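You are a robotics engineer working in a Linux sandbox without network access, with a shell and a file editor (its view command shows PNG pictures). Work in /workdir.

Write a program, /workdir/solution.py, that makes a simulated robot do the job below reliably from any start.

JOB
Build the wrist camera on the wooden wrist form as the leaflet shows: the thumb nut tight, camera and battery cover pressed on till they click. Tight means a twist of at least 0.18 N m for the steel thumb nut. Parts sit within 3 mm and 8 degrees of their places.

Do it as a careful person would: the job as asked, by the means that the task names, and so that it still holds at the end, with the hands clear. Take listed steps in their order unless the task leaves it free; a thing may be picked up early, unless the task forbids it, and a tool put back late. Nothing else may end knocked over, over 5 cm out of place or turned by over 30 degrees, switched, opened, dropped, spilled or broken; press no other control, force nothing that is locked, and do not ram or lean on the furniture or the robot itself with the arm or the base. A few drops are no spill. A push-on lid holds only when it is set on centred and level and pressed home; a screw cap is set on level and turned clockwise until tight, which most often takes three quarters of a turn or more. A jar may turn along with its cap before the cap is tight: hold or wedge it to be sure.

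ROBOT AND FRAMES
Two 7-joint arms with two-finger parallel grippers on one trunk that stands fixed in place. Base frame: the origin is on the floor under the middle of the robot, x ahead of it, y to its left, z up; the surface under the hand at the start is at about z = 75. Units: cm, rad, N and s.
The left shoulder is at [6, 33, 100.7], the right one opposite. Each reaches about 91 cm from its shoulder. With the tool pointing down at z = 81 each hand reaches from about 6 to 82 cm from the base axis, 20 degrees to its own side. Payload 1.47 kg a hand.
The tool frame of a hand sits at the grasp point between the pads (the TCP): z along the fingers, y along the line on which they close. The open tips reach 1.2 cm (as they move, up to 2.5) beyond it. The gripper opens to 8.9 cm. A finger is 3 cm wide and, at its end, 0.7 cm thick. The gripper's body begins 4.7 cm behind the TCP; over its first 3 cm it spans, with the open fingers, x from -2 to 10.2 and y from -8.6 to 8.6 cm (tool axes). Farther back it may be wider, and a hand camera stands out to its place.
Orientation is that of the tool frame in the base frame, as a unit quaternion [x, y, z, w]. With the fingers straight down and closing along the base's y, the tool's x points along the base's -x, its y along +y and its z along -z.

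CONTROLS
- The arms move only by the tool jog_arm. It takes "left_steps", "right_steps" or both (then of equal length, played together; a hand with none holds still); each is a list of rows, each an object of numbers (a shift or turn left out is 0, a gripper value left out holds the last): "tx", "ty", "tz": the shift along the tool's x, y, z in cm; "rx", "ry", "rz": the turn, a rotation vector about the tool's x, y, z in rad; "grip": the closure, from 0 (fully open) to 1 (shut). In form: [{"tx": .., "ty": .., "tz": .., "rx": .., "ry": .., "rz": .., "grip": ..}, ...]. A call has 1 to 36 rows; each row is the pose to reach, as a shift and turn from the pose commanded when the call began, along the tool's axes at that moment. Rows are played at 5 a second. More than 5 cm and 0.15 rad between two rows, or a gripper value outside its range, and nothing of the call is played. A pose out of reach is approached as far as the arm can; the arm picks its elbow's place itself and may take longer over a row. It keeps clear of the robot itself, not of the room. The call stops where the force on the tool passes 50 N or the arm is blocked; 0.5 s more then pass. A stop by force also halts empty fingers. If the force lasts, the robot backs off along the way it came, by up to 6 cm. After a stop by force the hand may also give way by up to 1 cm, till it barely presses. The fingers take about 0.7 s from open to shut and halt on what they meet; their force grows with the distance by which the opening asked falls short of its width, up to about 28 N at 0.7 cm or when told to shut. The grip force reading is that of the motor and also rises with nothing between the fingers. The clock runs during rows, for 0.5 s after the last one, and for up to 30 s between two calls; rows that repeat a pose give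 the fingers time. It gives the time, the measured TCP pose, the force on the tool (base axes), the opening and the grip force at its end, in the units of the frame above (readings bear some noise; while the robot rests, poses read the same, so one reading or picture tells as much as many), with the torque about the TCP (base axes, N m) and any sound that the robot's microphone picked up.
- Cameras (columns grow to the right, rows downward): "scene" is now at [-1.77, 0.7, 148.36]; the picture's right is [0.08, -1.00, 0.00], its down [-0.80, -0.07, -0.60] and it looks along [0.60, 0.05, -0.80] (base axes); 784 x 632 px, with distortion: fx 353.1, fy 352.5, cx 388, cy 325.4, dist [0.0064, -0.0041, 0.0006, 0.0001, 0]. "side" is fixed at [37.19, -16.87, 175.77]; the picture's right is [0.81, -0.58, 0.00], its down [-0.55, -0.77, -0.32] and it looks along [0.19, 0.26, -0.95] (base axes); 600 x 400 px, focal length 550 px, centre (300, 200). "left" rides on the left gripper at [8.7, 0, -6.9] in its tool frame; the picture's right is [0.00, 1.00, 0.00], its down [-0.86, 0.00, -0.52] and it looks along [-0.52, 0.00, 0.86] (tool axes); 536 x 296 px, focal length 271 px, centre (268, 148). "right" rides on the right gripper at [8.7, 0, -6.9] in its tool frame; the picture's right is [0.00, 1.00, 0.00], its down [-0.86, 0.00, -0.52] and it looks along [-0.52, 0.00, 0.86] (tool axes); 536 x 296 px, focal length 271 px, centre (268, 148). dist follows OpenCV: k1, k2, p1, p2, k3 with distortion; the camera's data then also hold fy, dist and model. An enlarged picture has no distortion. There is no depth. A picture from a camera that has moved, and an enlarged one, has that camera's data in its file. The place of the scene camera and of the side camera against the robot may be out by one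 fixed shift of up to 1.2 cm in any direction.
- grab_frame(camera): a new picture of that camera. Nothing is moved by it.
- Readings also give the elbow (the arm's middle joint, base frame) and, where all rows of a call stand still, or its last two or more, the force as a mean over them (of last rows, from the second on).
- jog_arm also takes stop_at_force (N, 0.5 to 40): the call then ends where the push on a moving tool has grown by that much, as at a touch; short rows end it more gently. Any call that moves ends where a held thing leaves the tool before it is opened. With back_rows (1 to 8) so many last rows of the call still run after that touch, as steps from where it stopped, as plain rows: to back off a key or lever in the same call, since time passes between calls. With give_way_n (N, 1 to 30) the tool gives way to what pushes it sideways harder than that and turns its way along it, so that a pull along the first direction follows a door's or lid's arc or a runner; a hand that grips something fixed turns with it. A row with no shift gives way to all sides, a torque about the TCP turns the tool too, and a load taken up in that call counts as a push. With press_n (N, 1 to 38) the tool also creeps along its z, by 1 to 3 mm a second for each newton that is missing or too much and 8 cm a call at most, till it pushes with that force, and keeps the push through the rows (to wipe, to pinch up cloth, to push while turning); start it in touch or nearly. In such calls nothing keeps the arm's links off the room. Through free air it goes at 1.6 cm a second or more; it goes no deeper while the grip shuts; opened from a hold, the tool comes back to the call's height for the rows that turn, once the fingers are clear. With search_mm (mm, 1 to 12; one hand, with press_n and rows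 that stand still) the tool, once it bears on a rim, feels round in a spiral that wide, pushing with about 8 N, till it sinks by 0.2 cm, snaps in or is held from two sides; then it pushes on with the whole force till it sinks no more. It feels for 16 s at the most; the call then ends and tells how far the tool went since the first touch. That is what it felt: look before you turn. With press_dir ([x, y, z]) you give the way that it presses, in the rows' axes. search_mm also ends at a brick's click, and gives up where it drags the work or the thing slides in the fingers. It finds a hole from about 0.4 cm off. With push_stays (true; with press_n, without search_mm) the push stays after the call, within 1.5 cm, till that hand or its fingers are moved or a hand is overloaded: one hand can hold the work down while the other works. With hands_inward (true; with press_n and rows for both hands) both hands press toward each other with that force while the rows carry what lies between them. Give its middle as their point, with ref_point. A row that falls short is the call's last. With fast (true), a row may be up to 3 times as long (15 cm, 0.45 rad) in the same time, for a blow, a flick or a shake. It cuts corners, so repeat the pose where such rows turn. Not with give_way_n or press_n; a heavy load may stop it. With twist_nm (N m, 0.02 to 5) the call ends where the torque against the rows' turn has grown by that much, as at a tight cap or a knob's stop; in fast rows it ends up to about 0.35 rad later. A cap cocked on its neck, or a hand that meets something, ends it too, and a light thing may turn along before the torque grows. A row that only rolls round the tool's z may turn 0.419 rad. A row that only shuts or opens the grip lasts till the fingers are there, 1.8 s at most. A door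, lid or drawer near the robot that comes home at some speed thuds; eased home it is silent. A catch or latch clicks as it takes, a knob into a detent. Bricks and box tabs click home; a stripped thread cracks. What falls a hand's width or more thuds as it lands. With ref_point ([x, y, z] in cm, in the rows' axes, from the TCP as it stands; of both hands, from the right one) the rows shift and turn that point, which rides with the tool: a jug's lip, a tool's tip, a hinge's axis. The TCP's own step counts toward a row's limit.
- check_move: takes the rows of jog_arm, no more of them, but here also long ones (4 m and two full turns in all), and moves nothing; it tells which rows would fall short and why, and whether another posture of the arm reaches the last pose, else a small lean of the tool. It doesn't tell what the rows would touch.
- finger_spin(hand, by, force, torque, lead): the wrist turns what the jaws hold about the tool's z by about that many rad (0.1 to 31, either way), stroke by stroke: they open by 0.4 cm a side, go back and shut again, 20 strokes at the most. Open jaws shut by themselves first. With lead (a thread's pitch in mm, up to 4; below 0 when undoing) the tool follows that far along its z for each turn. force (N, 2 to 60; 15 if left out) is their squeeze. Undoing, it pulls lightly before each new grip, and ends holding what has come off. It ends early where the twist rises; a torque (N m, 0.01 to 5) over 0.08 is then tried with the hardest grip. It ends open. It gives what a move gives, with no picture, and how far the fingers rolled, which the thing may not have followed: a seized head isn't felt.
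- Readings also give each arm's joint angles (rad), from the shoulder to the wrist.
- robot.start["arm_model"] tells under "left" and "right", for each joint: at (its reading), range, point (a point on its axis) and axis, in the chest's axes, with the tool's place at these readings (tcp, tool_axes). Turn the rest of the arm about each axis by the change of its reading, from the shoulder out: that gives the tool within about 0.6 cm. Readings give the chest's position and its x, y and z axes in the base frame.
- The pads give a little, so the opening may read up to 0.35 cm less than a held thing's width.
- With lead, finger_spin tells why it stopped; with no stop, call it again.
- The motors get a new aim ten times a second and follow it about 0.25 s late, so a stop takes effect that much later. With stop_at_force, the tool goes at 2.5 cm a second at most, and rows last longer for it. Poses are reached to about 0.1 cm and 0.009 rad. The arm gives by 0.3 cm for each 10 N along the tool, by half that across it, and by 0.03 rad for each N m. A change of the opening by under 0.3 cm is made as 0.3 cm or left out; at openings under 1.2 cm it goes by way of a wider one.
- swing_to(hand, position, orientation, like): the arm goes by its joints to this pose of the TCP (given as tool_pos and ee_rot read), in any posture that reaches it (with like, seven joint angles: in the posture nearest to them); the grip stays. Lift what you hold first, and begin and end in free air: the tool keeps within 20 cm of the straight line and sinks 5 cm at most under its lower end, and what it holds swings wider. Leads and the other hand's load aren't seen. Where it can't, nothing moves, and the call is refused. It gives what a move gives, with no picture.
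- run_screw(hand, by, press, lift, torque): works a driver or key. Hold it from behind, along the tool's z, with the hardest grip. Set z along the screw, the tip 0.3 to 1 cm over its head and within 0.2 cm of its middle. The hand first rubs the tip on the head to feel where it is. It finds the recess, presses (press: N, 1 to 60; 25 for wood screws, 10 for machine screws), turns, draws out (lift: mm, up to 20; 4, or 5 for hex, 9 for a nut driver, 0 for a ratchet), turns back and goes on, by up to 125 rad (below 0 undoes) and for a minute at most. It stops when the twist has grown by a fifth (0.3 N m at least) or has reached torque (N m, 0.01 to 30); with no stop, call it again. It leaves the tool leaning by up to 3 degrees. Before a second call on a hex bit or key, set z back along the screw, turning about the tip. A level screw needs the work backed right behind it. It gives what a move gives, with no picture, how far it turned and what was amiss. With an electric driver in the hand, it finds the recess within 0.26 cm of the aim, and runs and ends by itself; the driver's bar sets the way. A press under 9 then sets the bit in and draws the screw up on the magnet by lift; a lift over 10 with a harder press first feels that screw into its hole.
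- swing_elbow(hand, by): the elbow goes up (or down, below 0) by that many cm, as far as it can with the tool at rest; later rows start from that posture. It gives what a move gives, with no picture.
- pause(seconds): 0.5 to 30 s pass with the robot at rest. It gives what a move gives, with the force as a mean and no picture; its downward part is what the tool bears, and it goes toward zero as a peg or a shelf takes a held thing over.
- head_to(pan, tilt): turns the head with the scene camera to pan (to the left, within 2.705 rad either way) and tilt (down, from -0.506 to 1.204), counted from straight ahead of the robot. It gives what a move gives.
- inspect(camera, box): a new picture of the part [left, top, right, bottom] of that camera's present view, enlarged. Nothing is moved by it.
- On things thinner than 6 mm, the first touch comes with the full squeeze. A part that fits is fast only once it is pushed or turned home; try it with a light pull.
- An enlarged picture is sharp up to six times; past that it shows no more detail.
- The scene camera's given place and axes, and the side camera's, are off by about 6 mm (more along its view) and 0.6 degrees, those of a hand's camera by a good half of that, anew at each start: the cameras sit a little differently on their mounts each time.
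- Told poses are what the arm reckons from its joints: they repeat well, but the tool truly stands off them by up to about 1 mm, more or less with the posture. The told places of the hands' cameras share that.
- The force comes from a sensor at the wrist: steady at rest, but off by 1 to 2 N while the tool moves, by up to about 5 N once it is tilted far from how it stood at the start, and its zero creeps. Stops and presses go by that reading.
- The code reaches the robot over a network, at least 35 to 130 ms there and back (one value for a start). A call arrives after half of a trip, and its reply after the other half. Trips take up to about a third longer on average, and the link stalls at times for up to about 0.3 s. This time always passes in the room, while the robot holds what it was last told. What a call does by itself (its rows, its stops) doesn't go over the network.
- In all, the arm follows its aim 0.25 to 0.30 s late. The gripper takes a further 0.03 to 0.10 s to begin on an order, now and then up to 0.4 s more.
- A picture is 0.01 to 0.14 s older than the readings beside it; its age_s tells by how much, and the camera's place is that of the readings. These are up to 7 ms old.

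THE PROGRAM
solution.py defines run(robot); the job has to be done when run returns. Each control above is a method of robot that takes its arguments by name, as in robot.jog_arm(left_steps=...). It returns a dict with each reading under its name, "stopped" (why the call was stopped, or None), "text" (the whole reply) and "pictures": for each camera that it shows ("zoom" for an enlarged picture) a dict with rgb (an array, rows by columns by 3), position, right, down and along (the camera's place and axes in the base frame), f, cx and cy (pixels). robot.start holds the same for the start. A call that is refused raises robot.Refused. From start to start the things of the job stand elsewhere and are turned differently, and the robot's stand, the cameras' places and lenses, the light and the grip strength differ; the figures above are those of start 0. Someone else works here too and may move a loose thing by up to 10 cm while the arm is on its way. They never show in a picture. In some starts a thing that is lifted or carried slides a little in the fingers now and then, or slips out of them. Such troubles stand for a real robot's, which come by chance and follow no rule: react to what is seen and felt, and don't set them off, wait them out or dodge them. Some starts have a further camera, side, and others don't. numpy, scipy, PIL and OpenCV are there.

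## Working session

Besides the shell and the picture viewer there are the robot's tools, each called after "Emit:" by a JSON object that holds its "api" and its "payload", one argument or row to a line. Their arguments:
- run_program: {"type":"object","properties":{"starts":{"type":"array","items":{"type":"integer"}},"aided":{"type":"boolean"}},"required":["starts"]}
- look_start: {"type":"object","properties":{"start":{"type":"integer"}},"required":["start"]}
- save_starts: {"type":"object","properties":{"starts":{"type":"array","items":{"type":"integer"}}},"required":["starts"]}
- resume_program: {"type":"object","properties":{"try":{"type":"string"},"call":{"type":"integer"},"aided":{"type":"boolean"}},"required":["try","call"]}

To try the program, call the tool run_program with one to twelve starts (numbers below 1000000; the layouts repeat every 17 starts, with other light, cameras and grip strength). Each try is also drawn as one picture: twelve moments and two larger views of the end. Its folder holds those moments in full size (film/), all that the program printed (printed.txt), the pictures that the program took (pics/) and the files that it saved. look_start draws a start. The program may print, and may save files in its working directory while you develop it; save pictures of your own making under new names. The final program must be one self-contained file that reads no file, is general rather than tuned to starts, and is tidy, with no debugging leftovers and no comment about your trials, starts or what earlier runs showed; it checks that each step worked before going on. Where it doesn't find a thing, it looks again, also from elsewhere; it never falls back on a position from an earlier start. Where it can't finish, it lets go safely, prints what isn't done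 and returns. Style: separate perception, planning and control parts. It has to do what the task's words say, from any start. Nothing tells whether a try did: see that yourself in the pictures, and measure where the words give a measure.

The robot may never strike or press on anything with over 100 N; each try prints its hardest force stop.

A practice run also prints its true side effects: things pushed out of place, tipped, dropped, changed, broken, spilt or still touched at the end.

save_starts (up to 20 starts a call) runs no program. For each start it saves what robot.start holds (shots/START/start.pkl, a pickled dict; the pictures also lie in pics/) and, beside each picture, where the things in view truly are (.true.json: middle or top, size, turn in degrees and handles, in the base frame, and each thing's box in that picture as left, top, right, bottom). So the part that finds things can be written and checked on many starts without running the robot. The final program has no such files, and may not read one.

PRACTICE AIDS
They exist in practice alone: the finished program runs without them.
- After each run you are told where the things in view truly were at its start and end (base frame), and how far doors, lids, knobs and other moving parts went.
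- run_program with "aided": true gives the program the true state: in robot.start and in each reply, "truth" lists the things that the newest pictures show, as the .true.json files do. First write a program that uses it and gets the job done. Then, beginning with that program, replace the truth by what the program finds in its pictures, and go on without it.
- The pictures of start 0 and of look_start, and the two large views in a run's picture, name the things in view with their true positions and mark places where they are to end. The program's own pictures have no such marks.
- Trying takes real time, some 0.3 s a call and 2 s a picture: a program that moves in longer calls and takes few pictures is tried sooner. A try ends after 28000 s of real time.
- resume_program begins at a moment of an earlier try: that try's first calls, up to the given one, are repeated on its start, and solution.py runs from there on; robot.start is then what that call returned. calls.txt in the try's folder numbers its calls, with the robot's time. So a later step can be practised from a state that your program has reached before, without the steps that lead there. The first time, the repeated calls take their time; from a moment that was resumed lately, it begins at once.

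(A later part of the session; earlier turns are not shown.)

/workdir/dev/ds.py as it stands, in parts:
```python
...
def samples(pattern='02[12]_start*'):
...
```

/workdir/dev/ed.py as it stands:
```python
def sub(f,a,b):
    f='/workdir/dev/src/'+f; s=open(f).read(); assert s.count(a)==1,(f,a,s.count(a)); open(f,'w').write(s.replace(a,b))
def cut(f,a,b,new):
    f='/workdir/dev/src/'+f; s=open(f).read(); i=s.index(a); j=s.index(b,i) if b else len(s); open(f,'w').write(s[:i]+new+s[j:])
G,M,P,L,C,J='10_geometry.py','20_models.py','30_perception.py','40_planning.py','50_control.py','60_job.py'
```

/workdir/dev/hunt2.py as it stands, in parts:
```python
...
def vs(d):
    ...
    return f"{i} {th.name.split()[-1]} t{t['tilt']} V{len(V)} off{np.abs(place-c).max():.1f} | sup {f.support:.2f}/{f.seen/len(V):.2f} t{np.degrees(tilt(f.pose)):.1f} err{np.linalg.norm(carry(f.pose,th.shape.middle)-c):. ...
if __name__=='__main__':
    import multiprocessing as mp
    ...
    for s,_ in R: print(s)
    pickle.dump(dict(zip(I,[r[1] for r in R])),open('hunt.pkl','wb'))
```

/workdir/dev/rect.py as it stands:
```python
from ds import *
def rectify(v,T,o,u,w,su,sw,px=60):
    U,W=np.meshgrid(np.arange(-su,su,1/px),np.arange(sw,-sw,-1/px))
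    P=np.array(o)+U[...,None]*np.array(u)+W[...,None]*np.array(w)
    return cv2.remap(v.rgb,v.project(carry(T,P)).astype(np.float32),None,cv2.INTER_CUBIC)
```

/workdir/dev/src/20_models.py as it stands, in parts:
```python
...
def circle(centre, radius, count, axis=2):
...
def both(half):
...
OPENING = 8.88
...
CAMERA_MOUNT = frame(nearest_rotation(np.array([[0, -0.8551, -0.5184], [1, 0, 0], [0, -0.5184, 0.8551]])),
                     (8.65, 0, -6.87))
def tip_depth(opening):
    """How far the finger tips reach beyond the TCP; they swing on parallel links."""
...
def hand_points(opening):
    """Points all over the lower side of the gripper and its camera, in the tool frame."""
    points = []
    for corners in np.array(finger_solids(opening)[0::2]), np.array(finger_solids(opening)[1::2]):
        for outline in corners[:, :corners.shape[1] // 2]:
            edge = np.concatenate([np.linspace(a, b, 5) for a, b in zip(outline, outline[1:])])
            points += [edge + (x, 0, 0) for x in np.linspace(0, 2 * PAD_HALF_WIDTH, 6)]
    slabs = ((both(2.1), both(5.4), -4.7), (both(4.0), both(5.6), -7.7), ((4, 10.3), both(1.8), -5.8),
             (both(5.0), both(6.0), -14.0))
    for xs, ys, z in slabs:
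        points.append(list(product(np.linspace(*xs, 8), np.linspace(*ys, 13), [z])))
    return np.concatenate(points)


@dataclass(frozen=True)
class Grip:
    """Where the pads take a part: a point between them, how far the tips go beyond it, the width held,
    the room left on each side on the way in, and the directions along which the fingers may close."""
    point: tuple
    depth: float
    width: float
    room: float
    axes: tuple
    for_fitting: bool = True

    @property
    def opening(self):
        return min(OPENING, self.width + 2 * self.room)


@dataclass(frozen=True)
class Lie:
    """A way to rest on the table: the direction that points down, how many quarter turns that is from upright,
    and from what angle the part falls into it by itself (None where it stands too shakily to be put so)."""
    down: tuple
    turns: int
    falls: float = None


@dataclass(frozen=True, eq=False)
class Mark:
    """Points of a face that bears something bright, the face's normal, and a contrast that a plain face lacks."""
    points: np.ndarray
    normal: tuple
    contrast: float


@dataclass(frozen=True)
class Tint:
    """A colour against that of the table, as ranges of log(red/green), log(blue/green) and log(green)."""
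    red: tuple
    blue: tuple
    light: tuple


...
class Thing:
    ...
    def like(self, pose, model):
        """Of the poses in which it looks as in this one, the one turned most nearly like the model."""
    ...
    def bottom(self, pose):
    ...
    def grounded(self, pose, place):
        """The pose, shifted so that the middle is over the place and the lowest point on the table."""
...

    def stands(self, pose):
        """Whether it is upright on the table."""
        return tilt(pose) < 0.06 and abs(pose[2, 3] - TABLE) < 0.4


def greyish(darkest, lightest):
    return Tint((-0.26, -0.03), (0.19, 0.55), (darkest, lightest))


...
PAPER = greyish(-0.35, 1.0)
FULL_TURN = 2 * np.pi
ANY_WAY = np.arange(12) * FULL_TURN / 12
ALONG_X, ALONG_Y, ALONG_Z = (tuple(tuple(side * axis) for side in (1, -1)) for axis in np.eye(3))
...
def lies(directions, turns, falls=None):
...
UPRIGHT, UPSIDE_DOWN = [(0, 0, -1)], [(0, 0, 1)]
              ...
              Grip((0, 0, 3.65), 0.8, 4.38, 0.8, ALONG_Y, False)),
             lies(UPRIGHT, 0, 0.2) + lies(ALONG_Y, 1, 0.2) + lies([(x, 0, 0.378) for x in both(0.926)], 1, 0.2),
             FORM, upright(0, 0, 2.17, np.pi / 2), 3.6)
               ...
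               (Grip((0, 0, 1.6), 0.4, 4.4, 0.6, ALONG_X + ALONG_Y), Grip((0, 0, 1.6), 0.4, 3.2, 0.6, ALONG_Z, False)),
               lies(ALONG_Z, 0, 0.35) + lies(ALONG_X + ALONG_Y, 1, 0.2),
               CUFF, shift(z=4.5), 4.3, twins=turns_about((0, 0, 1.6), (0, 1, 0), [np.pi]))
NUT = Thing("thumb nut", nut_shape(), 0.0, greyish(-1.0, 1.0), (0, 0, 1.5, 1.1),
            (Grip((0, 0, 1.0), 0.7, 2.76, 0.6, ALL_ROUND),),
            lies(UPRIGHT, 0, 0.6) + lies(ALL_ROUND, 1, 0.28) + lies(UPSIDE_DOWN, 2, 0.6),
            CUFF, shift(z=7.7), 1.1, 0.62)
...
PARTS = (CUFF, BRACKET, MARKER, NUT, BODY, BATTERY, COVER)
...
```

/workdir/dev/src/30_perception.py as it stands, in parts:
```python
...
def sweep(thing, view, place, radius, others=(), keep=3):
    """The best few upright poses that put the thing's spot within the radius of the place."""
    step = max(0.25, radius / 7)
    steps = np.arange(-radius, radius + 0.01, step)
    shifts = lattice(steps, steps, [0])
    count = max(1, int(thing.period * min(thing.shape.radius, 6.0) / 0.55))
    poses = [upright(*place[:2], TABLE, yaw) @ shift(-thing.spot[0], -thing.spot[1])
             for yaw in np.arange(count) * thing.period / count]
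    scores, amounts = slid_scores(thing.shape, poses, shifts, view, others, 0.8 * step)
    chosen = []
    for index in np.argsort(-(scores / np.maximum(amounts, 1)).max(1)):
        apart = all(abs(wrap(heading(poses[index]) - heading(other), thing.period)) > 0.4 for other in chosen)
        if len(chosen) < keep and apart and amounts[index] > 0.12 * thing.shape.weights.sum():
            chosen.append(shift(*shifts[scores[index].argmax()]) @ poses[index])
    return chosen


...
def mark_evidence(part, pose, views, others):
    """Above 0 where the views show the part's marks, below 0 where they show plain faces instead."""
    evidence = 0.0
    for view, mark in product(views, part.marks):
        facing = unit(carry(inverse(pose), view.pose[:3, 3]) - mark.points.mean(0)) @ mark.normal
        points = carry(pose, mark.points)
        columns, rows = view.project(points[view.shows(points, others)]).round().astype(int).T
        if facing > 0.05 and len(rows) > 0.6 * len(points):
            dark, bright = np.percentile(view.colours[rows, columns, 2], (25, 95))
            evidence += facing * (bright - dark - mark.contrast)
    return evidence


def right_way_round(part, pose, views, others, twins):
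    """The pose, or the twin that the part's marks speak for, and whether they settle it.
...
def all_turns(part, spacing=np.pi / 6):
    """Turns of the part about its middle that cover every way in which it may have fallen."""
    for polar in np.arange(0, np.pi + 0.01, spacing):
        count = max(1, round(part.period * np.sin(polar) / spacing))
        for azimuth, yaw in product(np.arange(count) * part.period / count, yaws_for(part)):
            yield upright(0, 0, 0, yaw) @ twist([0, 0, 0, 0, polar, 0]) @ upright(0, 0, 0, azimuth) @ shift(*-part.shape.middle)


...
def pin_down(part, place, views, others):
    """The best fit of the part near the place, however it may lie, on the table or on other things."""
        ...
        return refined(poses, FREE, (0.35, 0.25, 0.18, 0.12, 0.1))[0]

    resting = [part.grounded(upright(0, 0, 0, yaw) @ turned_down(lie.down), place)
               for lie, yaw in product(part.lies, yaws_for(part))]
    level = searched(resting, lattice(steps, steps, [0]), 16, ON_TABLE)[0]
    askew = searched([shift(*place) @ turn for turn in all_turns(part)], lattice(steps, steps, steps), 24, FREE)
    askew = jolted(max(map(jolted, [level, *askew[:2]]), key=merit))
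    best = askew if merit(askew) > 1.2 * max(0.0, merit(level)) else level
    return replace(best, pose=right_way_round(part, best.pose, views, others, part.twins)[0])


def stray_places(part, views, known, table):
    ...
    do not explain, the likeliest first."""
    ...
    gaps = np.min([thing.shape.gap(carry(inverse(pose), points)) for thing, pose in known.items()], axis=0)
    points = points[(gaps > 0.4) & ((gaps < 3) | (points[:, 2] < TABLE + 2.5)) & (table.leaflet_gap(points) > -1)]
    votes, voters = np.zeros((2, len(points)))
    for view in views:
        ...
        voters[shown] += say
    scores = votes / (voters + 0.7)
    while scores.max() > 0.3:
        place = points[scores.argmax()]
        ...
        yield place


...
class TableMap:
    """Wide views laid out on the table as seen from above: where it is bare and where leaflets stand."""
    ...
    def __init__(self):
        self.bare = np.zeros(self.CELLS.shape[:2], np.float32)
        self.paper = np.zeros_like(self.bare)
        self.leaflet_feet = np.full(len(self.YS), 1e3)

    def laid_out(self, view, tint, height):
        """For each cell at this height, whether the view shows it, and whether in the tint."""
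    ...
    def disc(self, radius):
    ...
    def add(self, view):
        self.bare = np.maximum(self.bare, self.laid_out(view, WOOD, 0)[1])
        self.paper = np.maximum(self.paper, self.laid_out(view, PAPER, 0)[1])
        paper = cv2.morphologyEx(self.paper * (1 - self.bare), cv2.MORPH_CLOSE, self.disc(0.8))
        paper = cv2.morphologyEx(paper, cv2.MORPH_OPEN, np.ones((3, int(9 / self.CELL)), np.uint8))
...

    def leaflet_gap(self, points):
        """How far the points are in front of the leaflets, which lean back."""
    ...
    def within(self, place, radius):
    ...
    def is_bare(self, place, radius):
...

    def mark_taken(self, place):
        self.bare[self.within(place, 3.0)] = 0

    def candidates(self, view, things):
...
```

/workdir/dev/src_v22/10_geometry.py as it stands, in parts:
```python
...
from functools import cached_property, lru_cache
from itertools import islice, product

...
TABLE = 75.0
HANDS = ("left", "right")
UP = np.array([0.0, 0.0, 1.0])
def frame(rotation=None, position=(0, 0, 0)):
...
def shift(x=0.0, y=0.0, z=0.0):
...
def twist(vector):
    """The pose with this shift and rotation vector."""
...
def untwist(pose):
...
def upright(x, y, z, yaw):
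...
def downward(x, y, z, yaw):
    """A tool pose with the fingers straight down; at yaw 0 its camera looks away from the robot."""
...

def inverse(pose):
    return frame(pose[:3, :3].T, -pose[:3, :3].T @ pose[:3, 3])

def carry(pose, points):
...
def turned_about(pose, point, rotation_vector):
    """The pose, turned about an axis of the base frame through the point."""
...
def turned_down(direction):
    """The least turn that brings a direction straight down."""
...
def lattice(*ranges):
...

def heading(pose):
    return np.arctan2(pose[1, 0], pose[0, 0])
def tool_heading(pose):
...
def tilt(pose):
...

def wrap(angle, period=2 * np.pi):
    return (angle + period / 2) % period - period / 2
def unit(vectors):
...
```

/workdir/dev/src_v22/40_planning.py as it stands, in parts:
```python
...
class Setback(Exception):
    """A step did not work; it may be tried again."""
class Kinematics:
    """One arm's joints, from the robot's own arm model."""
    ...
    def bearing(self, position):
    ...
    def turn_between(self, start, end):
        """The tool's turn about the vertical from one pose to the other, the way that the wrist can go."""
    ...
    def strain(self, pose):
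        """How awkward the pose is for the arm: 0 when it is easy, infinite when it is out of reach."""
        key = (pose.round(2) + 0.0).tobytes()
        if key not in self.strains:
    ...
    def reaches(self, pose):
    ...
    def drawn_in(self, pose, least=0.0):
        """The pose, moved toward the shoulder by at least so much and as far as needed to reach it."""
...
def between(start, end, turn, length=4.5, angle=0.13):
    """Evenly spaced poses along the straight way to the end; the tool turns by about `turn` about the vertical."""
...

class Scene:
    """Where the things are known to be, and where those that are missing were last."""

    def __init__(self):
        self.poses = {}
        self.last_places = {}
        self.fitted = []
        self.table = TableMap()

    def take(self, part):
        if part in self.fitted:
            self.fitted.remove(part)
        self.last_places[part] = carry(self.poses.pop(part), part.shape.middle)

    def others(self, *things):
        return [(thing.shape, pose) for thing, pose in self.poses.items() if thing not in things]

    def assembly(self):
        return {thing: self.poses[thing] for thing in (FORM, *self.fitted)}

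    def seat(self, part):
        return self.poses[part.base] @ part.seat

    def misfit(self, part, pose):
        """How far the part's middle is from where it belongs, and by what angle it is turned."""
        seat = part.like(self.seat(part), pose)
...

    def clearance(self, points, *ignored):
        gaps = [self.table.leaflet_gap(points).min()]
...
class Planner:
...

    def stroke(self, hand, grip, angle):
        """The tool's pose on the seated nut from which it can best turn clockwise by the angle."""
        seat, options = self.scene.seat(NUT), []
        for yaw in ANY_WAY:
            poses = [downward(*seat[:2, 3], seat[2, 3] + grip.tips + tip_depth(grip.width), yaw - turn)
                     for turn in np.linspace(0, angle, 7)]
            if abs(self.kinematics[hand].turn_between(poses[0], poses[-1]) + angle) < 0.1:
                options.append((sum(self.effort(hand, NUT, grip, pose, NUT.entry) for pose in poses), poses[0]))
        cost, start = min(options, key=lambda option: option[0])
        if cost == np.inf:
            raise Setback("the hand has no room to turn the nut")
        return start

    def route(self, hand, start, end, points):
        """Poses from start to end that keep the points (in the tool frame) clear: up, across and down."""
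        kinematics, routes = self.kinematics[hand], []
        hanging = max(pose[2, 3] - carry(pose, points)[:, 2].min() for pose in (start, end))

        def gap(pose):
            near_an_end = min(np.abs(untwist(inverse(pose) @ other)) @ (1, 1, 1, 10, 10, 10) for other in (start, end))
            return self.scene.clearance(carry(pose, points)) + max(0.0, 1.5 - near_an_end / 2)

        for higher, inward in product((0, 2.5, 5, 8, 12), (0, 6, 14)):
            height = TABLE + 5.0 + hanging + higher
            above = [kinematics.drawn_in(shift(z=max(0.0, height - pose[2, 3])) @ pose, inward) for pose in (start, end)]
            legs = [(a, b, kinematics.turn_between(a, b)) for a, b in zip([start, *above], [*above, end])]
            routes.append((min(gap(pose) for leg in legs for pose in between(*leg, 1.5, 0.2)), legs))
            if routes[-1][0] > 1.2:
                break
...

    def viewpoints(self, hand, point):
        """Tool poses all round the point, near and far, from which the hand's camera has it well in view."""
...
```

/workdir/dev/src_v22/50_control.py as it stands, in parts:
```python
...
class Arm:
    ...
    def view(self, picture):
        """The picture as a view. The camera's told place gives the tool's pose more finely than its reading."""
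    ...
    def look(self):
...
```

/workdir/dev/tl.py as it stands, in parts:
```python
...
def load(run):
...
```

View /workdir/pics/m1.png

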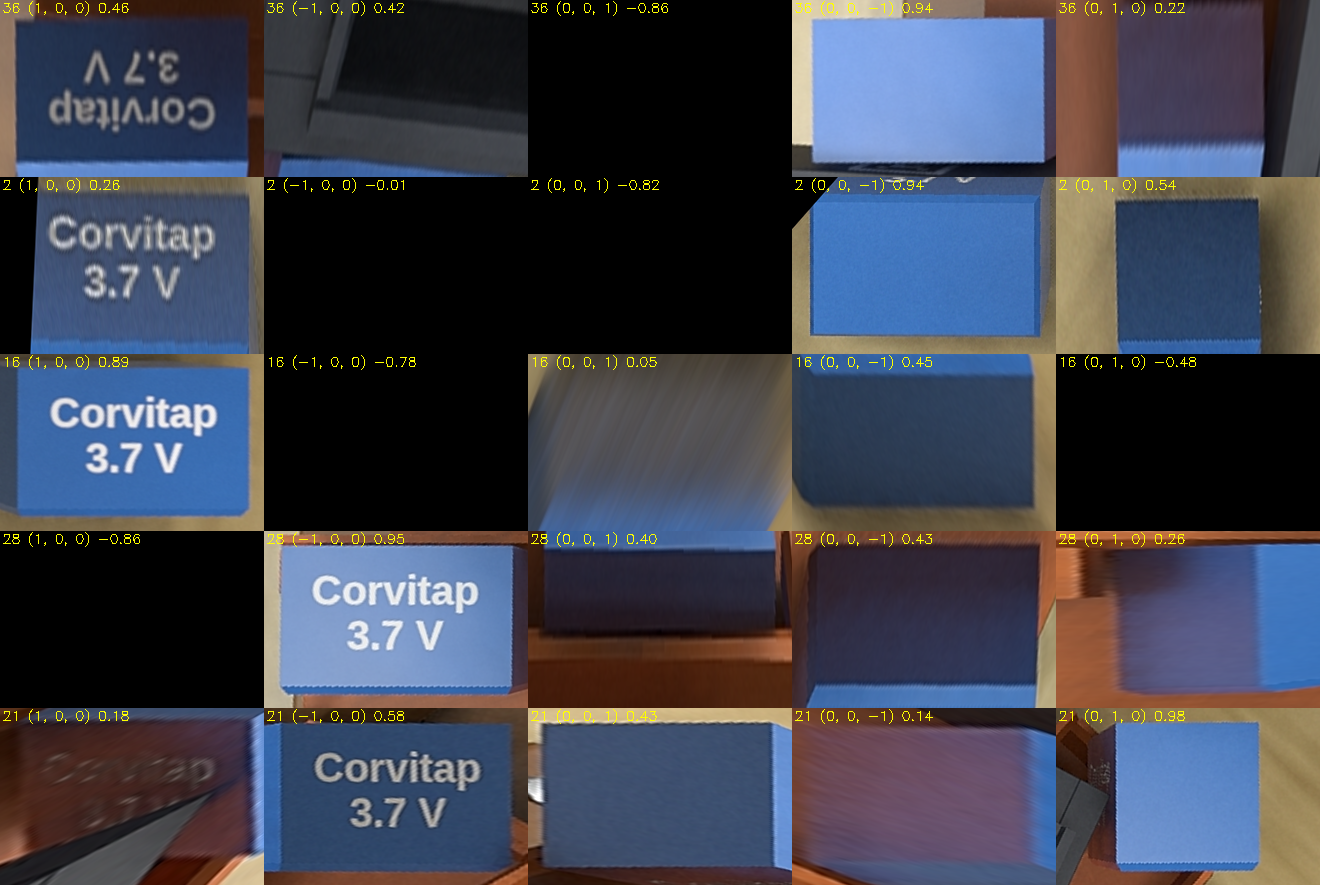

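```bash
cd /workdir/dev; python3 - <<'P'
from ed import *
sub(P,"evidence += facing * (bright - dark - mark.contrast)","evidence += facing * min(bright - dark - mark.contrast, mark.contrast)")
sub(M,"lies(ALONG_Z, 0, 0.35) + lies(ALONG_X + ALONG_Y, 1, 0.2)","lies(UPRIGHT, 0, 0.35) + lies(ALONG_X + ALONG_Y, 1, 0.2)")
sub(M,"lies(UPRIGHT, 0, 0.2) + lies(ALONG_Y, 1, 0.2)","lies(UPRIGHT, 0, 0.35) + lies(ALONG_Y, 1, 0.2)")
cut(M,"    def stands(self, pose):","def greyish",'''    def lie_in(self, pose):
        """The way in which it rests on the table in this pose, or None."""
        lie = max(self.lies, key=lambda lie: -pose[2, :3] @ lie.down)
        return lie if -pose[2, :3] @ lie.down > np.cos(0.07) and abs(self.bottom(pose) - TABLE) < 0.5 else None

    def stands(self, pose):
        return self.lie_in(pose) is self.lies[0]

    def settled(self, pose):
        """The pose, set exactly onto the table if it rests there. A round thing's y is laid level first."""
        if not self.period and abs(pose[2, 2]) < 0.99:
            pose = pose @ upright(0, 0, 0, np.arctan2(pose[2, 1], pose[2, 0]))
        lie = self.lie_in(pose)
        return self.grounded(turned_down(pose[:3, :3] @ lie.down) @ pose, carry(pose, self.shape.middle)) if lie else pose


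''')
sub(P,"return replace(best, pose=right_way_round(part, best.pose, views, others, part.twins)[0])","return replace(best, pose=part.settled(right_way_round(part, best.pose, views, others, part.twins)[0]))")
sub(P,'''    points = points[(gaps > 0.4) & ((gaps < 3) | (points[:, 2] < TABLE + 2.5)) & (table.leaflet_gap(points) > -1)]
''','''    possible = (gaps > 0.4) & ((gaps < 3) | (points[:, 2] < TABLE + 2.5)) & (table.leaflet_gap(points) > -1)
    points, was_free = points[possible], ((gaps < 3) | ~table.cluttered(points))[possible]
''')
sub(P,'''    scores = votes / (voters + 0.7)
    while scores.max() > 0.3:''','''    scores = votes / (voters + 0.7) * np.where(was_free, 1.0, 0.75)
    while scores.max() > 0.22:''')
sub(P,'''    def mark_taken(self, place):
        self.bare[self.within(place, 3.0)] = 0
''','''    def mark(self, place, radius, bare):
        self.bare[self.within(place, radius)] = bare
        self.note_clutter()

    def note_clutter(self):
        self.clutter = cv2.dilate(cv2.morphologyEx(1 - self.bare, cv2.MORPH_OPEN, self.disc(0.8)), self.disc(0.8)) > 0

    def cluttered(self, points):
        """Which points are low above cells that are not known to be bare."""
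        rows, columns = (np.searchsorted(cells, values).clip(0, len(cells) - 1)
                         for cells, values in zip((self.XS, self.YS), points.T))
        return self.clutter[rows, columns] & (points[:, 2] < TABLE + 5.0)
''')
sub(P,'''        self.paper = np.zeros_like(self.bare)
''','''        self.paper = np.zeros_like(self.bare)
        self.clutter = self.bare == 0
''')
sub(P,'''        self.paper = np.maximum(self.paper, self.laid_out(view, PAPER, 0)[1])
''','''        self.note_clutter()
        self.paper = np.maximum(self.paper, self.laid_out(view, PAPER, 0)[1])
''')
P
cat > cross.py <<'P'
from hunt2 import *
def job(a):
    i,th=a; th=PARTS[th]; d=S[i]; W,V=vs(d); c=np.array(d['truth'][d['name']]['centre'])
    others=[(BY[n].shape,P) for n,P in d['poses'].items() if BY[n] is not th]
    f=pin_down(th,c+.3,V,others)
    return f"{th.name.split()[-1]} on {i}:{d['name'].split()[-1]} {f.support:.2f}/{f.seen/len(V):.2f}"
if __name__=='__main__':
    import multiprocessing as mp
    cv2.setNumThreads(1); S=samples()
    G=[0,2,3,4,6]; A=[(i,k) for i in (1,4,6,8,9,14,15,19,26,32,35) for k in G if PARTS[k].name!=S[i]['name']]
    with mp.Pool(2) as p: print('; '.join(sorted(p.map(job,A,1))))
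P
(OMP_NUM_THREADS=1 python3 cross.py > o1 2>&1 &) ; sleep 3
python3 - <<'P'
from ed import *
sub(G,"def heading(pose):",'''def way_out(tool):
    """The direction between the pads that is most nearly straight up."""
    return unit(UP - tool[2, 1] * tool[:3, 1])


def heading(pose):''')
sub(G,"def inverse(pose):",'''def leaning(angle):
    """A tool's turn about the line on which it closes; above 0 its camera goes up."""
    return twist([0, 0, 0, 0, angle, 0])


def inverse(pose):''')
sub(G,"from itertools import islice, product","from itertools import islice, product, takewhile")
sub(G,"def wrap(angle",'''def apart(pose, other):
    """The distance and the angle between two poses."""
    return np.linalg.norm(untwist(inverse(pose) @ other).reshape(2, 3), axis=1)


def wrap(angle''')
sub(P,"        apart = all(","        distinct = all(")
sub(P,"and apart and","and distinct and")
sub(P,"@ twist([0, 0, 0, 0, polar, 0]) @","@ leaning(polar) @")
sub(M,'''    slabs = ((both(2.1), both(5.4), -4.7), (both(4.0), both(5.6), -7.7), ((4, 10.3), both(1.8), -5.8),
             (both(5.0), both(6.0), -14.0))
''','''    slabs = ((both(2.1), both(5.4), -4.7), (both(4.0), both(5.6), -7.7), ((4, 10.3), both(1.8), -5.8),
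             ((4, 10.3), both(1.8), -9.0), (both(5.0), both(6.0), -14.0))
''')
sub(M,'''    return np.concatenate(points)


@dataclass(frozen=True)
class Grip''','''    points += [circle((0, 0, z), radius, 16) for z, radius in ((-11, 5.0), (-17, 5.0), (-20, 6.0), (-23, 6.5), (-27, 7.0))]
    return np.concatenate(points)


@dataclass(frozen=True)
class Grip''')
sub(M,"Points all over the lower side of the gripper and its camera, in the tool frame.","Points all over the gripper, its camera and the wrist, in the tool frame.")
sub(L,"        key = (pose.round(2) + 0.0).tobytes()","        key = np.round(pose[:3] * (50, 50, 50, 2)).astype(int).tobytes()")
cut(L,"class Scene:","    def others(",'''class Scene:
    """Where the things are known to be, and where those that are missing were last."""

    def __init__(self):
        self.poses = {}
        self.last_places = {}
        self.fitted = []
        self.table = TableMap()

    def take(self, part):
        if part in self.fitted:
            self.fitted.remove(part)
        self.last_places[part] = carry(self.poses.pop(part), part.shape.middle)

    def put(self, part, pose):
        """Note where a part was found, which may be on its seat."""
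        self.poses[part] = pose
        if part.base in self.assembly():
            seat = part.like(self.seat(part), pose)
            raised = shift(z=np.clip(pose[2, 3] - seat[2, 3] - 0.15, 0, part.rest)) @ seat
            if sits_at(part, pose, raised, 0.4):
                self.poses[part] = raised
                self.fitted.append(part)

''')
cut(L,"    def misfit(self","    def clearance","")
sub(L,"class Scene:",'''def sits_at(part, pose, place, distance):
    """Whether the part's middle is within the distance of where it would be at the place, and it is turned alike."""
    place = part.like(place, pose)
    return (np.linalg.norm(carry(pose, part.shape.middle) - carry(place, part.shape.middle)) < distance
            and apart(pose, place)[1] < 0.12)


class Scene:''')
cut(L,"@dataclass\nclass Transfer:","    def stroke(",'''@dataclass
class Transfer:
    """A hand takes the part with the tool at `grasp` (in the part's frame) and brings it to `target`:
    its seat, or else a free place on the table from which it can be taken better."""
    part: Thing
    hand: str
    grip: Grip
    grasp: np.ndarray
    target: np.ndarray
    onto_seat: bool

    def headroom(self, pose):
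        """How far the open fingers must come up to be clear above the part in this pose."""
        fingers = carry(pose @ self.grasp, hand_points(self.grip.opening))
        return carry(pose, self.part.shape.corners)[:, 2].max() - fingers[:, 2].min() + 0.8


def cheapest_first(options):
    return sorted(options, key=lambda option: option[0])


def lean_cost(lean):
    return 6 * abs(lean) + 2 * lean ** 2


def off_table(grip, tool):
    return (hand_points(grip.width) @ tool[2, :3]).min() + tool[2, 3] > TABLE + 0.13


def grasps(part, pose, leans):
    """Ways to take the part as it lies: their cost, the grip and the tool's pose in the part's frame.
    The pads may take it less deeply or near their edge, where the table leaves no more room."""
    options = []
    for (rank, grip), lean, edge, short in product(enumerate(part.grips), leans, (0, -0.9, 0.9), (0, 0.35, 0.7)):
        hold = leaning(lean) @ shift(edge, 0, grip.depth - short - tip_depth(grip.width))
        for closing in np.array(grip.axes) @ pose[:3, :3].T:
            if abs(closing[2]) < 0.65 and short < grip.depth + 0.15:
                down = unit(closing[2] * closing - UP)
                tool = frame(np.c_[np.cross(closing, down), closing, down], carry(pose, grip.point)) @ hold
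                if off_table(grip, tool):
                    cost = 0.4 * rank + lean_cost(lean) + 3 * abs(closing[2]) + 1.5 * abs(edge) + 4 * short
                    options.append((cost, grip, inverse(pose) @ tool))
    return cheapest_first(options)


def releases(part, grip, grasp, turns):
    """Ways to leave the held part on the table so many quarter turns from upright: their cost, the lie,
    and how the part is turned as it is let go, which may be a little short of the lie."""
    for lie in part.lies:
        x, y, z = lie.down @ grasp[:3, :3]
        if lie.turns == turns and lie.falls is not None and abs(y) < 0.05:
            lean = np.arctan2(-x, z)
            for short in np.sign(lean) * lie.falls * np.array([0, 0.5, 1] if abs(lean) > 0.51 else [0]):
                turned = turned_down(lie.down) @ grasp @ leaning(-short) @ inverse(grasp)
                if -0.51 < lean - short < 1.4 and off_table(grip, part.grounded(turned, np.zeros(2)) @ grasp):
                    yield lean_cost(lean - short) + 14 * abs(short), lie, turned


class Planner:
    LEANS = (0.0, 0.17, -0.17, 0.34, -0.34, 0.5, -0.5, 0.75, 1.0, 1.2)
    LIFT = 4.0

    def __init__(self, scene, kinematics):
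        self.scene, self.kinematics = scene, kinematics
        self.failed = []

    def effort(self, hand, part, grip, pose, grasp, lift=LIFT):
        """The cost of having the open fingers round the part in this pose, and of coming from `lift` above."""
        tool, fingers = pose @ grasp, hand_points(grip.opening)
        points = carry(shift(z=0.3) @ tool, fingers)
        gap = self.scene.clearance(points, part)
        if gap < 0.25 or not self.kinematics[hand].reaches(tool):
            return np.inf
        on_the_way = np.concatenate([points + way_out(tool) * height for height in (1, 2.5, 4)])
        closing = np.r_[on_the_way, carry(tool, fingers), carry(tool, hand_points(grip.width + 0.4))]
        if part.shape.gap(carry(inverse(pose), closing)).min() < 0.08 or self.scene.clearance(on_the_way, part) < 0.25:
            return np.inf
        strain = max(self.kinematics[hand].strain(shift(z=height) @ tool) for height in (0, lift))
        unknown = np.sum(self.scene.table.cluttered(points) & (fingers[:, 2] < -4.5))
        against_light = max(0.0, abs(tool_heading(tool)) - 2.0)
        failures = sum(np.all(apart(tool, other) < (1.5, 0.3)) for other in self.failed)
        return strain + 2 * max(0.0, 1.2 - gap) + 0.1 * unknown + 0.3 * against_light + 3 * failures

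    def to_seat(self, part, pose, leans):
        """The cheapest transfer straight from the pose to the seat, after its cost."""
        count = round(FULL_TURN / part.period) if part.period else len(ANY_WAY)
        seats = [self.scene.seat(part) @ upright(0, 0, 0, index * FULL_TURN / count) for index in range(count)]
        best = np.inf, None
        for (cost, grip, grasp), hand in product(grasps(part, pose, leans), HANDS):
            if grip.for_fitting and cost < best[0]:
                cost += self.effort(hand, part, grip, pose, grasp)
                for seat in seats if cost < best[0] else ():
                    total = cost + self.effort(hand, part, grip, seat, grasp, part.entry + 0.8)
                    if total < best[0]:
                        best = total, Transfer(part, hand, grip, grasp, seat, True)
        return best

    def free_places(self, part, near):
        """A few bare places on the table in front of the robot, well apart, the nearest first."""
        room, places = max(part.shape.size) / 2 + 2.5, []
        for place in sorted(lattice(range(36, 64, 3), range(-24, 25, 3)), key=lambda place: np.hypot(*place - near[:2])):
            points = np.r_[circle((*place, TABLE + 0.5), room, 24), circle((*place, TABLE + 0.5), room / 2, 12)]
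            if (all(np.hypot(*place - other) > 8 for other in places) and self.scene.table.is_bare(place, room)
                    and self.scene.clearance(points, part) > 1.0):
                places.append(place)
        return places[:6]

    def to_table(self, part, near, holds, turns, onward=None):
        """The cheapest transfer, after its cost, that leaves the part on a free place so many quarter turns from
        upright. `holds` yields the cost, the hand, the grip and the grasp, `onward` the cost of going on from a pose."""
        places, later, best = self.free_places(part, near), {}, (np.inf, None)
        options = cheapest_first((cost + more, hold, release) for cost, *hold in holds
                                 for more, *release in releases(part, *hold[1:], turns))
        for cost, (hand, grip, grasp), (lie, turned) in options:
            for (rank, place), yaw in product(enumerate(places), ANY_WAY):
                if cost + 0.3 * rank + 1.5 > best[0]:
                    break
                target = part.grounded(upright(0, 0, 0, yaw) @ turned, place)
                total = cost + 0.3 * rank + self.effort(hand, part, grip, target, grasp)
                if onward and total + 1.0 < best[0] and (lie, rank, yaw) not in later:
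                    later[lie, rank, yaw] = onward(part.grounded(upright(0, 0, 0, yaw) @ turned_down(lie.down), place))
                total += later.get((lie, rank, yaw), np.inf) if onward else 0.0
                if total < best[0]:
                    best = total, Transfer(part, hand, grip, grasp, target, False)
        return best

    def relay(self, part, pose, turns, onward=None):
        """The cheapest transfer from the pose to the table, after its cost; see `to_table`."""
        useful = [option for option in grasps(part, pose, self.LEANS) if any(releases(part, *option[1:], turns))]
        holds = ((cost + self.effort(hand, part, grip, pose, grasp), hand, grip, grasp)
                 for (cost, grip, grasp), hand in product(useful, HANDS))
        return self.to_table(part, pose[:3, 3], islice((hold for hold in holds if hold[0] < np.inf), 40), turns, onward)

    def toward_seat(self, part, pose):
        """The next transfer of a part that stands upright. It goes onto its seat with an upright tool if it can."""
        for leans in (self.LEANS[:1], self.LEANS[:1 if part is NUT else 5]):
            cost, direct = self.to_seat(part, pose, leans)
            if cost < 2.5:
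                return direct
            detour_cost, detour = self.relay(part, pose, 0, lambda there: self.to_seat(part, there, leans)[0])
            if direct or detour:
                return direct if cost < detour_cost + 1.5 else detour
        return None

    def toward_upright(self, part, pose):
        """The next transfer of a part that has fallen over or lies on other things: one that leaves it more nearly
        upright on the table, or else one after which that can be done."""
        lie = part.lie_in(pose)
        options = [(cost + 12 * turns, transfer) for turns in range(lie.turns if lie else 3)
                   for cost, transfer in [self.relay(part, pose, turns)] if transfer]
        if options or not lie:
            return cheapest_first(options)[0][1] if options else None
        return self.relay(part, pose, lie.turns, lambda there: 0.1 * self.relay(part, there, lie.turns - 1)[0])[1]

    def on_seat(self, part, pose):
        """A transfer that takes hold of a part that is already on its seat."""
        options = [(cost + self.effort(hand, part, grip, pose, grasp), Transfer(part, hand, grip, grasp, pose, True))
                   for (cost, grip, grasp), hand in product(grasps(part, pose, self.LEANS[:1]), HANDS) if grip.for_fitting]
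        cost, transfer = cheapest_first(options)[0]
        return transfer if cost < np.inf else None

    def transfer(self, part):
        pose = self.scene.poses[part]
        plan = self.on_seat if part in self.scene.fitted else self.toward_seat if part.stands(pose) else self.toward_upright
        transfer = plan(part, pose)
        if transfer is None:
            self.scene.take(part)
            raise Setback(f"no hand can take the {part.name} where it lies")
        return transfer

    def put_aside(self, transfer):
        """The transfer, changed so that it ends on a free place of the table."""
        part, holds = transfer.part, [(0.0, transfer.hand, transfer.grip, transfer.grasp)]
        cost, aside = cheapest_first(self.to_table(part, self.scene.last_places[part], holds, turns) for turns in range(3))[0]
        if aside is None:
            raise Setback(f"there is no free place for the {part.name}")
        return aside

    def clear_height(self, points):
        """How far the points must rise to be clear of the table and of all known things."""
        return next((height for height in np.arange(2, 12, 0.5) if self.scene.clearance(points + height * UP) > 0.8), 2.0)

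''')
cut(L,"    def stroke(","    def route(",'''    def stroke(self, hand, grip, angle):
        """The tool's pose on the seated nut from which it can best turn clockwise by the angle."""
        seat, options = self.scene.seat(NUT), []
        height = grip.point[2] - grip.depth + tip_depth(grip.width)
        for yaw in ANY_WAY:
            holds = [downward(0, 0, height, yaw - turn) for turn in np.linspace(0, angle, 7)]
            if abs(self.kinematics[hand].turn_between(seat @ holds[0], seat @ holds[-1]) + angle) < 0.1:
                options.append((sum(self.effort(hand, NUT, grip, seat, hold, NUT.entry) for hold in holds), seat @ holds[0]))
        cost, start = cheapest_first(options)[0]
        if cost == np.inf:
            raise Setback("the hand has no room to turn the nut")
        return start

    def low_way(self, hand, start, end, points):
        """As much of the way to the end as the points (in the tool frame) can go without rising: over bare table."""
        kinematics = self.kinematics[hand]
        swing = kinematics.bearing(end[:3, 3]) - kinematics.bearing(start[:3, 3])
        roll = kinematics.turn_between(start, end) - swing
        rolled = turned_about(start, start[:3, 3], roll * UP)
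        level = turned_about(shift(*(end - start)[:2, 3]) @ rolled, end[:3, 3], swing * UP)

        def clear(pose):
            there = carry(pose, points)
            return self.scene.clearance(there) > 1.5 and not self.scene.table.cluttered(there).any() and kinematics.reaches(pose)

        return list(takewhile(clear, between(start, rolled, roll) + between(rolled, level, swing, 2.0)))

''')
sub(L,'''        def gap(pose):
            near_an_end = min(np.abs(untwist(inverse(pose) @ other)) @ (1, 1, 1, 10, 10, 10) for other in (start, end))
            return self.scene.clearance(carry(pose, points)) + max(0.0, 1.5 - near_an_end / 2)
''','''        def gap(pose):
            there = carry(pose, points)
            near_an_end = min(apart(pose, other) @ (1, 10) for other in (start, end))
            return min(self.scene.clearance(there), there[:, 2].min() - TABLE) + max(0.0, 1.5 - near_an_end / 2)
''')
cut(L,"    def viewpoints(",None,'''    def viewpoints(self, hand, point, ring):
        """Tool poses all round the point from which the hand's camera has it well in view. The ring gives
        their turns, their heights and how slantingly they look."""
        kinematics, poses = self.kinematics[hand], []
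        for roll, height, slant in ring:
            yaw = kinematics.bearing(point) + kinematics.side * roll
            pose = downward(*point[:2], TABLE + height, yaw) @ shift(x=(height + 4) * slant - CAMERA_MOUNT[0, 3])
            pose = kinematics.drawn_in(pose)
            if kinematics.reaches(pose) and self.scene.clearance(carry(pose, hand_points(OPENING))) > 2:
                poses.append(pose)
        return poses

    def nearest_hand(self, point):
        return min(HANDS, key=lambda hand: np.linalg.norm((point - self.kinematics[hand].shoulder)[:2]))
''')
P
cat > plan1.py <<'P'
from hunt2 import *
def mkplanner(d):
    n=int(d['run'].split('start')[1]); st=pickle.load(open(f'/workdir/shots/{n%17}/start.pkl','rb'))
    sc=Scene(); sc.poses={BY[k]:P for k,P in d['poses'].items()}; sc.fitted=[BY[k] for k in d['fitted']]
    for v in vs(d)[0]: sc.table.add(v)
    sc.table.bare[(sc.table.XS>30)&(sc.table.XS<44)]=1; sc.table.note_clutter(); sc.table.leaflet_feet=d['feet']
    return Planner(sc,{h:Kinematics(st,h) for h in HANDS})
def lean(T): return np.degrees(np.arctan2(T[2,0],-T[2,2]))
def job(i):
    d=S[i]; th=BY[d['name']]; pl=mkplanner(d); sc=pl.scene; pose=th.settled(R[i]); s=f"{i} {th.name.split()[-1]} t{np.degrees(tilt(pose)):.0f}"
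    for p in PARTS[:PARTS.index(th)]:
        if p not in sc.fitted: sc.poses.pop(p,None); sc.poses[p]=sc.seat(p); sc.fitted.append(p)
    if not th.lie_in(pose):
        for p in list(sc.fitted):
            if p.name not in d['fitted']: sc.fitted.remove(p); sc.poses[p]=shift(z=-50)@sc.poses[p]
    for k in range(6):
        sc.poses[th]=pose; t0=time.time()
        if th.stands(pose): break
        try: t=pl.transfer(th)
        except Setback as e: s+=f' FAIL {time.time()-t0:.0f}s'; break
        u=carry(inverse(t.grasp),t.grip.point)
        s+=f" | {t.hand[0]} g{th.grips.index(t.grip)} u{u[0]:.1f} v{tip_depth(t.grip.width)-u[2]:.2f} {lean(pose@t.grasp):.0f}>{lean(t.target@t.grasp):.0f} t{np.degrees(tilt(t.target)):.0f} {time.time()-t0:.0f}s"
        lie=max(th.lies,key=lambda l:-t.target[2,:3]@l.down)
        pose=th.grounded(turned_down(t.target[:3,:3]@lie.down)@t.target,carry(t.target,th.shape.middle))
    return s
if __name__=='__main__':
    import multiprocessing as mp
    cv2.setNumThreads(1); S=samples(); R=pickle.load(open('hunt.pkl','rb'))
    with mp.Pool(2) as p:
        for s in p.imap(job,list(map(int,sys.argv[1:])) or [i for i in range(len(S)) if not BY[S[i]['name']].stands(R[i])]): print(s,flush=True)
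P
sleep 420; cat o1
```

```text
block on 14:nut 0.20/0.40; block on 15:cover 0.38/0.43; block on 19:cover 0.41/0.49; block on 1:cuff 0.30/0.41; block on 26:body 0.37/0.46; block on 32:body 0.43/0.46; block on 35:body 0.49/0.44; block on 6:nut 0.42/0.32; block on 8:body 0.42/0.44; body on 14:nut 0.21/0.26; body on 15:cover 0.36/0.53; body on 19:cover 0.44/0.33; body on 1:cuff 0.29/0.40; body on 4:block 0.53/0.38; body on 6:nut 0.55/0.19; body on 9:block 0.40/0.30; cover on 14:nut 0.19/0.61; cover on 1:cuff 0.43/0.37; cover on 26:body 0.53/0.55; cover on 32:body 0.45/0.45; cover on 35:body 0.42/0.60; cover on 4:block 0.44/0.48; cover on 6:nut 0.53/0.42; cover on 8:body 0.51/0.48; cover on 9:block 0.40/0.40; cuff on 14:nut 0.21/0.29; cuff on 15:cover 0.39/0.42; cuff on 19:cover 0.39/0.58; cuff on 26:body 0.39/0.40; cuff on 32:body 0.27/0.58; cuff on 35:body 0.35/0.59; cuff on 4:block 0.26/0.58; cuff on 6:nut 0.37/0.44; cuff on 8:body 0.36/0.58; cuff on 9:block 0.38/0.53; nut on 15:cover 0.64/0.36; nut on 19:cover 0.50/0.52; nut on 1:cuff 0.45/0.43; nut on 26:body 0.52/0.44; nut on 32:body 0.52/0.44; nut on 35:body 0.47/0.44; nut on 4:block 0.49/0.44; nut on 8:body 0.41/0.45; nut on 9:block 0.37/0.43
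```

```bash
cd /workdir/dev; ls ../shots | tr '\n' ' '; OMP_NUM_THREADS=1 timeout 570 python3 plan1.py
```

```text
0 1 10 11 12 13 14 15 16 2 3 4 5 6 7 8 9 0 nut t180 | r g0 u-0.9 v0.35 -0>74 t106 0s | r g0 u-0.9 v0.35 -19>71 t0 0s
1 cuff t112 | r g2 u0.0 v0.80 -29>74 t10 0s
2 battery t180 | r g2 u0.0 v0.60 -19>71 t90 0s | r g0 u-0.0 v0.30 -29>61 t0 0s
4 block t90 | l g0 u0.0 v0.40 -29>51 t10 0s
6 nut t90 | r g0 u-0.9 v0.35 -19>71 t0 0s
7 cuff t90 | r g0 u-0.0 v1.15 -10>70 t10 0s
8 body t90 | r g1 u-0.0 v0.70 -19>60 t10 0s
12 body t90 | r g1 u0.0 v0.70 -29>51 t10 0s
15 cover t180 | l g0 u-0.0 v0.15 -10>77 t93 0s | l g0 u0.0 v0.50 -29>46 t16 0s
16 battery t90 | l g1 u0.0 v0.30 -29>61 t0 0s
18 cover t180 | r g0 u-0.0 v0.15 -10>77 t93 0s | r g0 u0.0 v0.50 -29>46 t16 0s
20 body t0 | r g1 u0.0 v0.70 -0>0 t0 1s
21 battery t80 | r g0 u-0.0 v0.30 -10>71 t0 1s
23 cuff t59 | r g2 u0.0 v0.80 -29>30 t0 1s
24 bracket t12 | l g0 u0.0 v0.55 -10>2 t0 1s
26 body t180 | l g1 u0.0 v0.70 -29>61 t90 1s | l g1 u0.0 v0.70 -29>51 t10 0s
28 battery t88 | r g1 u0.0 v-0.05 0>2 t90 1s | r g1 u-0.0 v0.30 -0>73 t17 0s
29 cover t180 | r g0 u-0.0 v0.15 -10>77 t93 0s | r g0 u0.0 v0.50 -29>46 t16 0s
30 cuff t23 | l g0 u-0.0 v1.15 0>-23 t0 2s
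31 bracket t39 | r g3 u0.0 v0.60 10>35 t14 2s
33 cover t160 | r g1 u-0.0 v0.50 -10>61 t90 1s | r g1 u-0.9 v0.50 -29>61 t0 0s
34 nut t176 | l g0 u-0.9 v0.70 -19>67 t90 2s | r g0 u-0.9 v0.70 -0>73 t17 0s
35 body t0 | r g0 u0.0 v0.60 -0>0 t0 1s
36 battery t179 | r g3 u-0.0 v0.60 -0>1 t180 1s | r g2 u0.0 v0.60 -19>71 t90 0s | r g0 u0.0 v0.30 -29>61 t0 0s
38 cover t180 | r g0 u-0.0 v0.15 -10>77 t93 0s | l g0 u0.0 v0.50 -10>49 t32 0s
39 nut t178 | l g0 u-0.0 v0.35 -0>-0 t180 2s | l g0 u-0.9 v0.35 -0>74 t106 0s | l g0 u-0.9 v0.35 -19>71 t0 0s
40 body t0 | l g1 u0.0 v0.70 -0>0 t0 1s
41 cover t180 | r g0 u0.9 v0.15 -29>61 t90 0s | l g0 u-0.9 v0.50 -19>71 t0 0s
```

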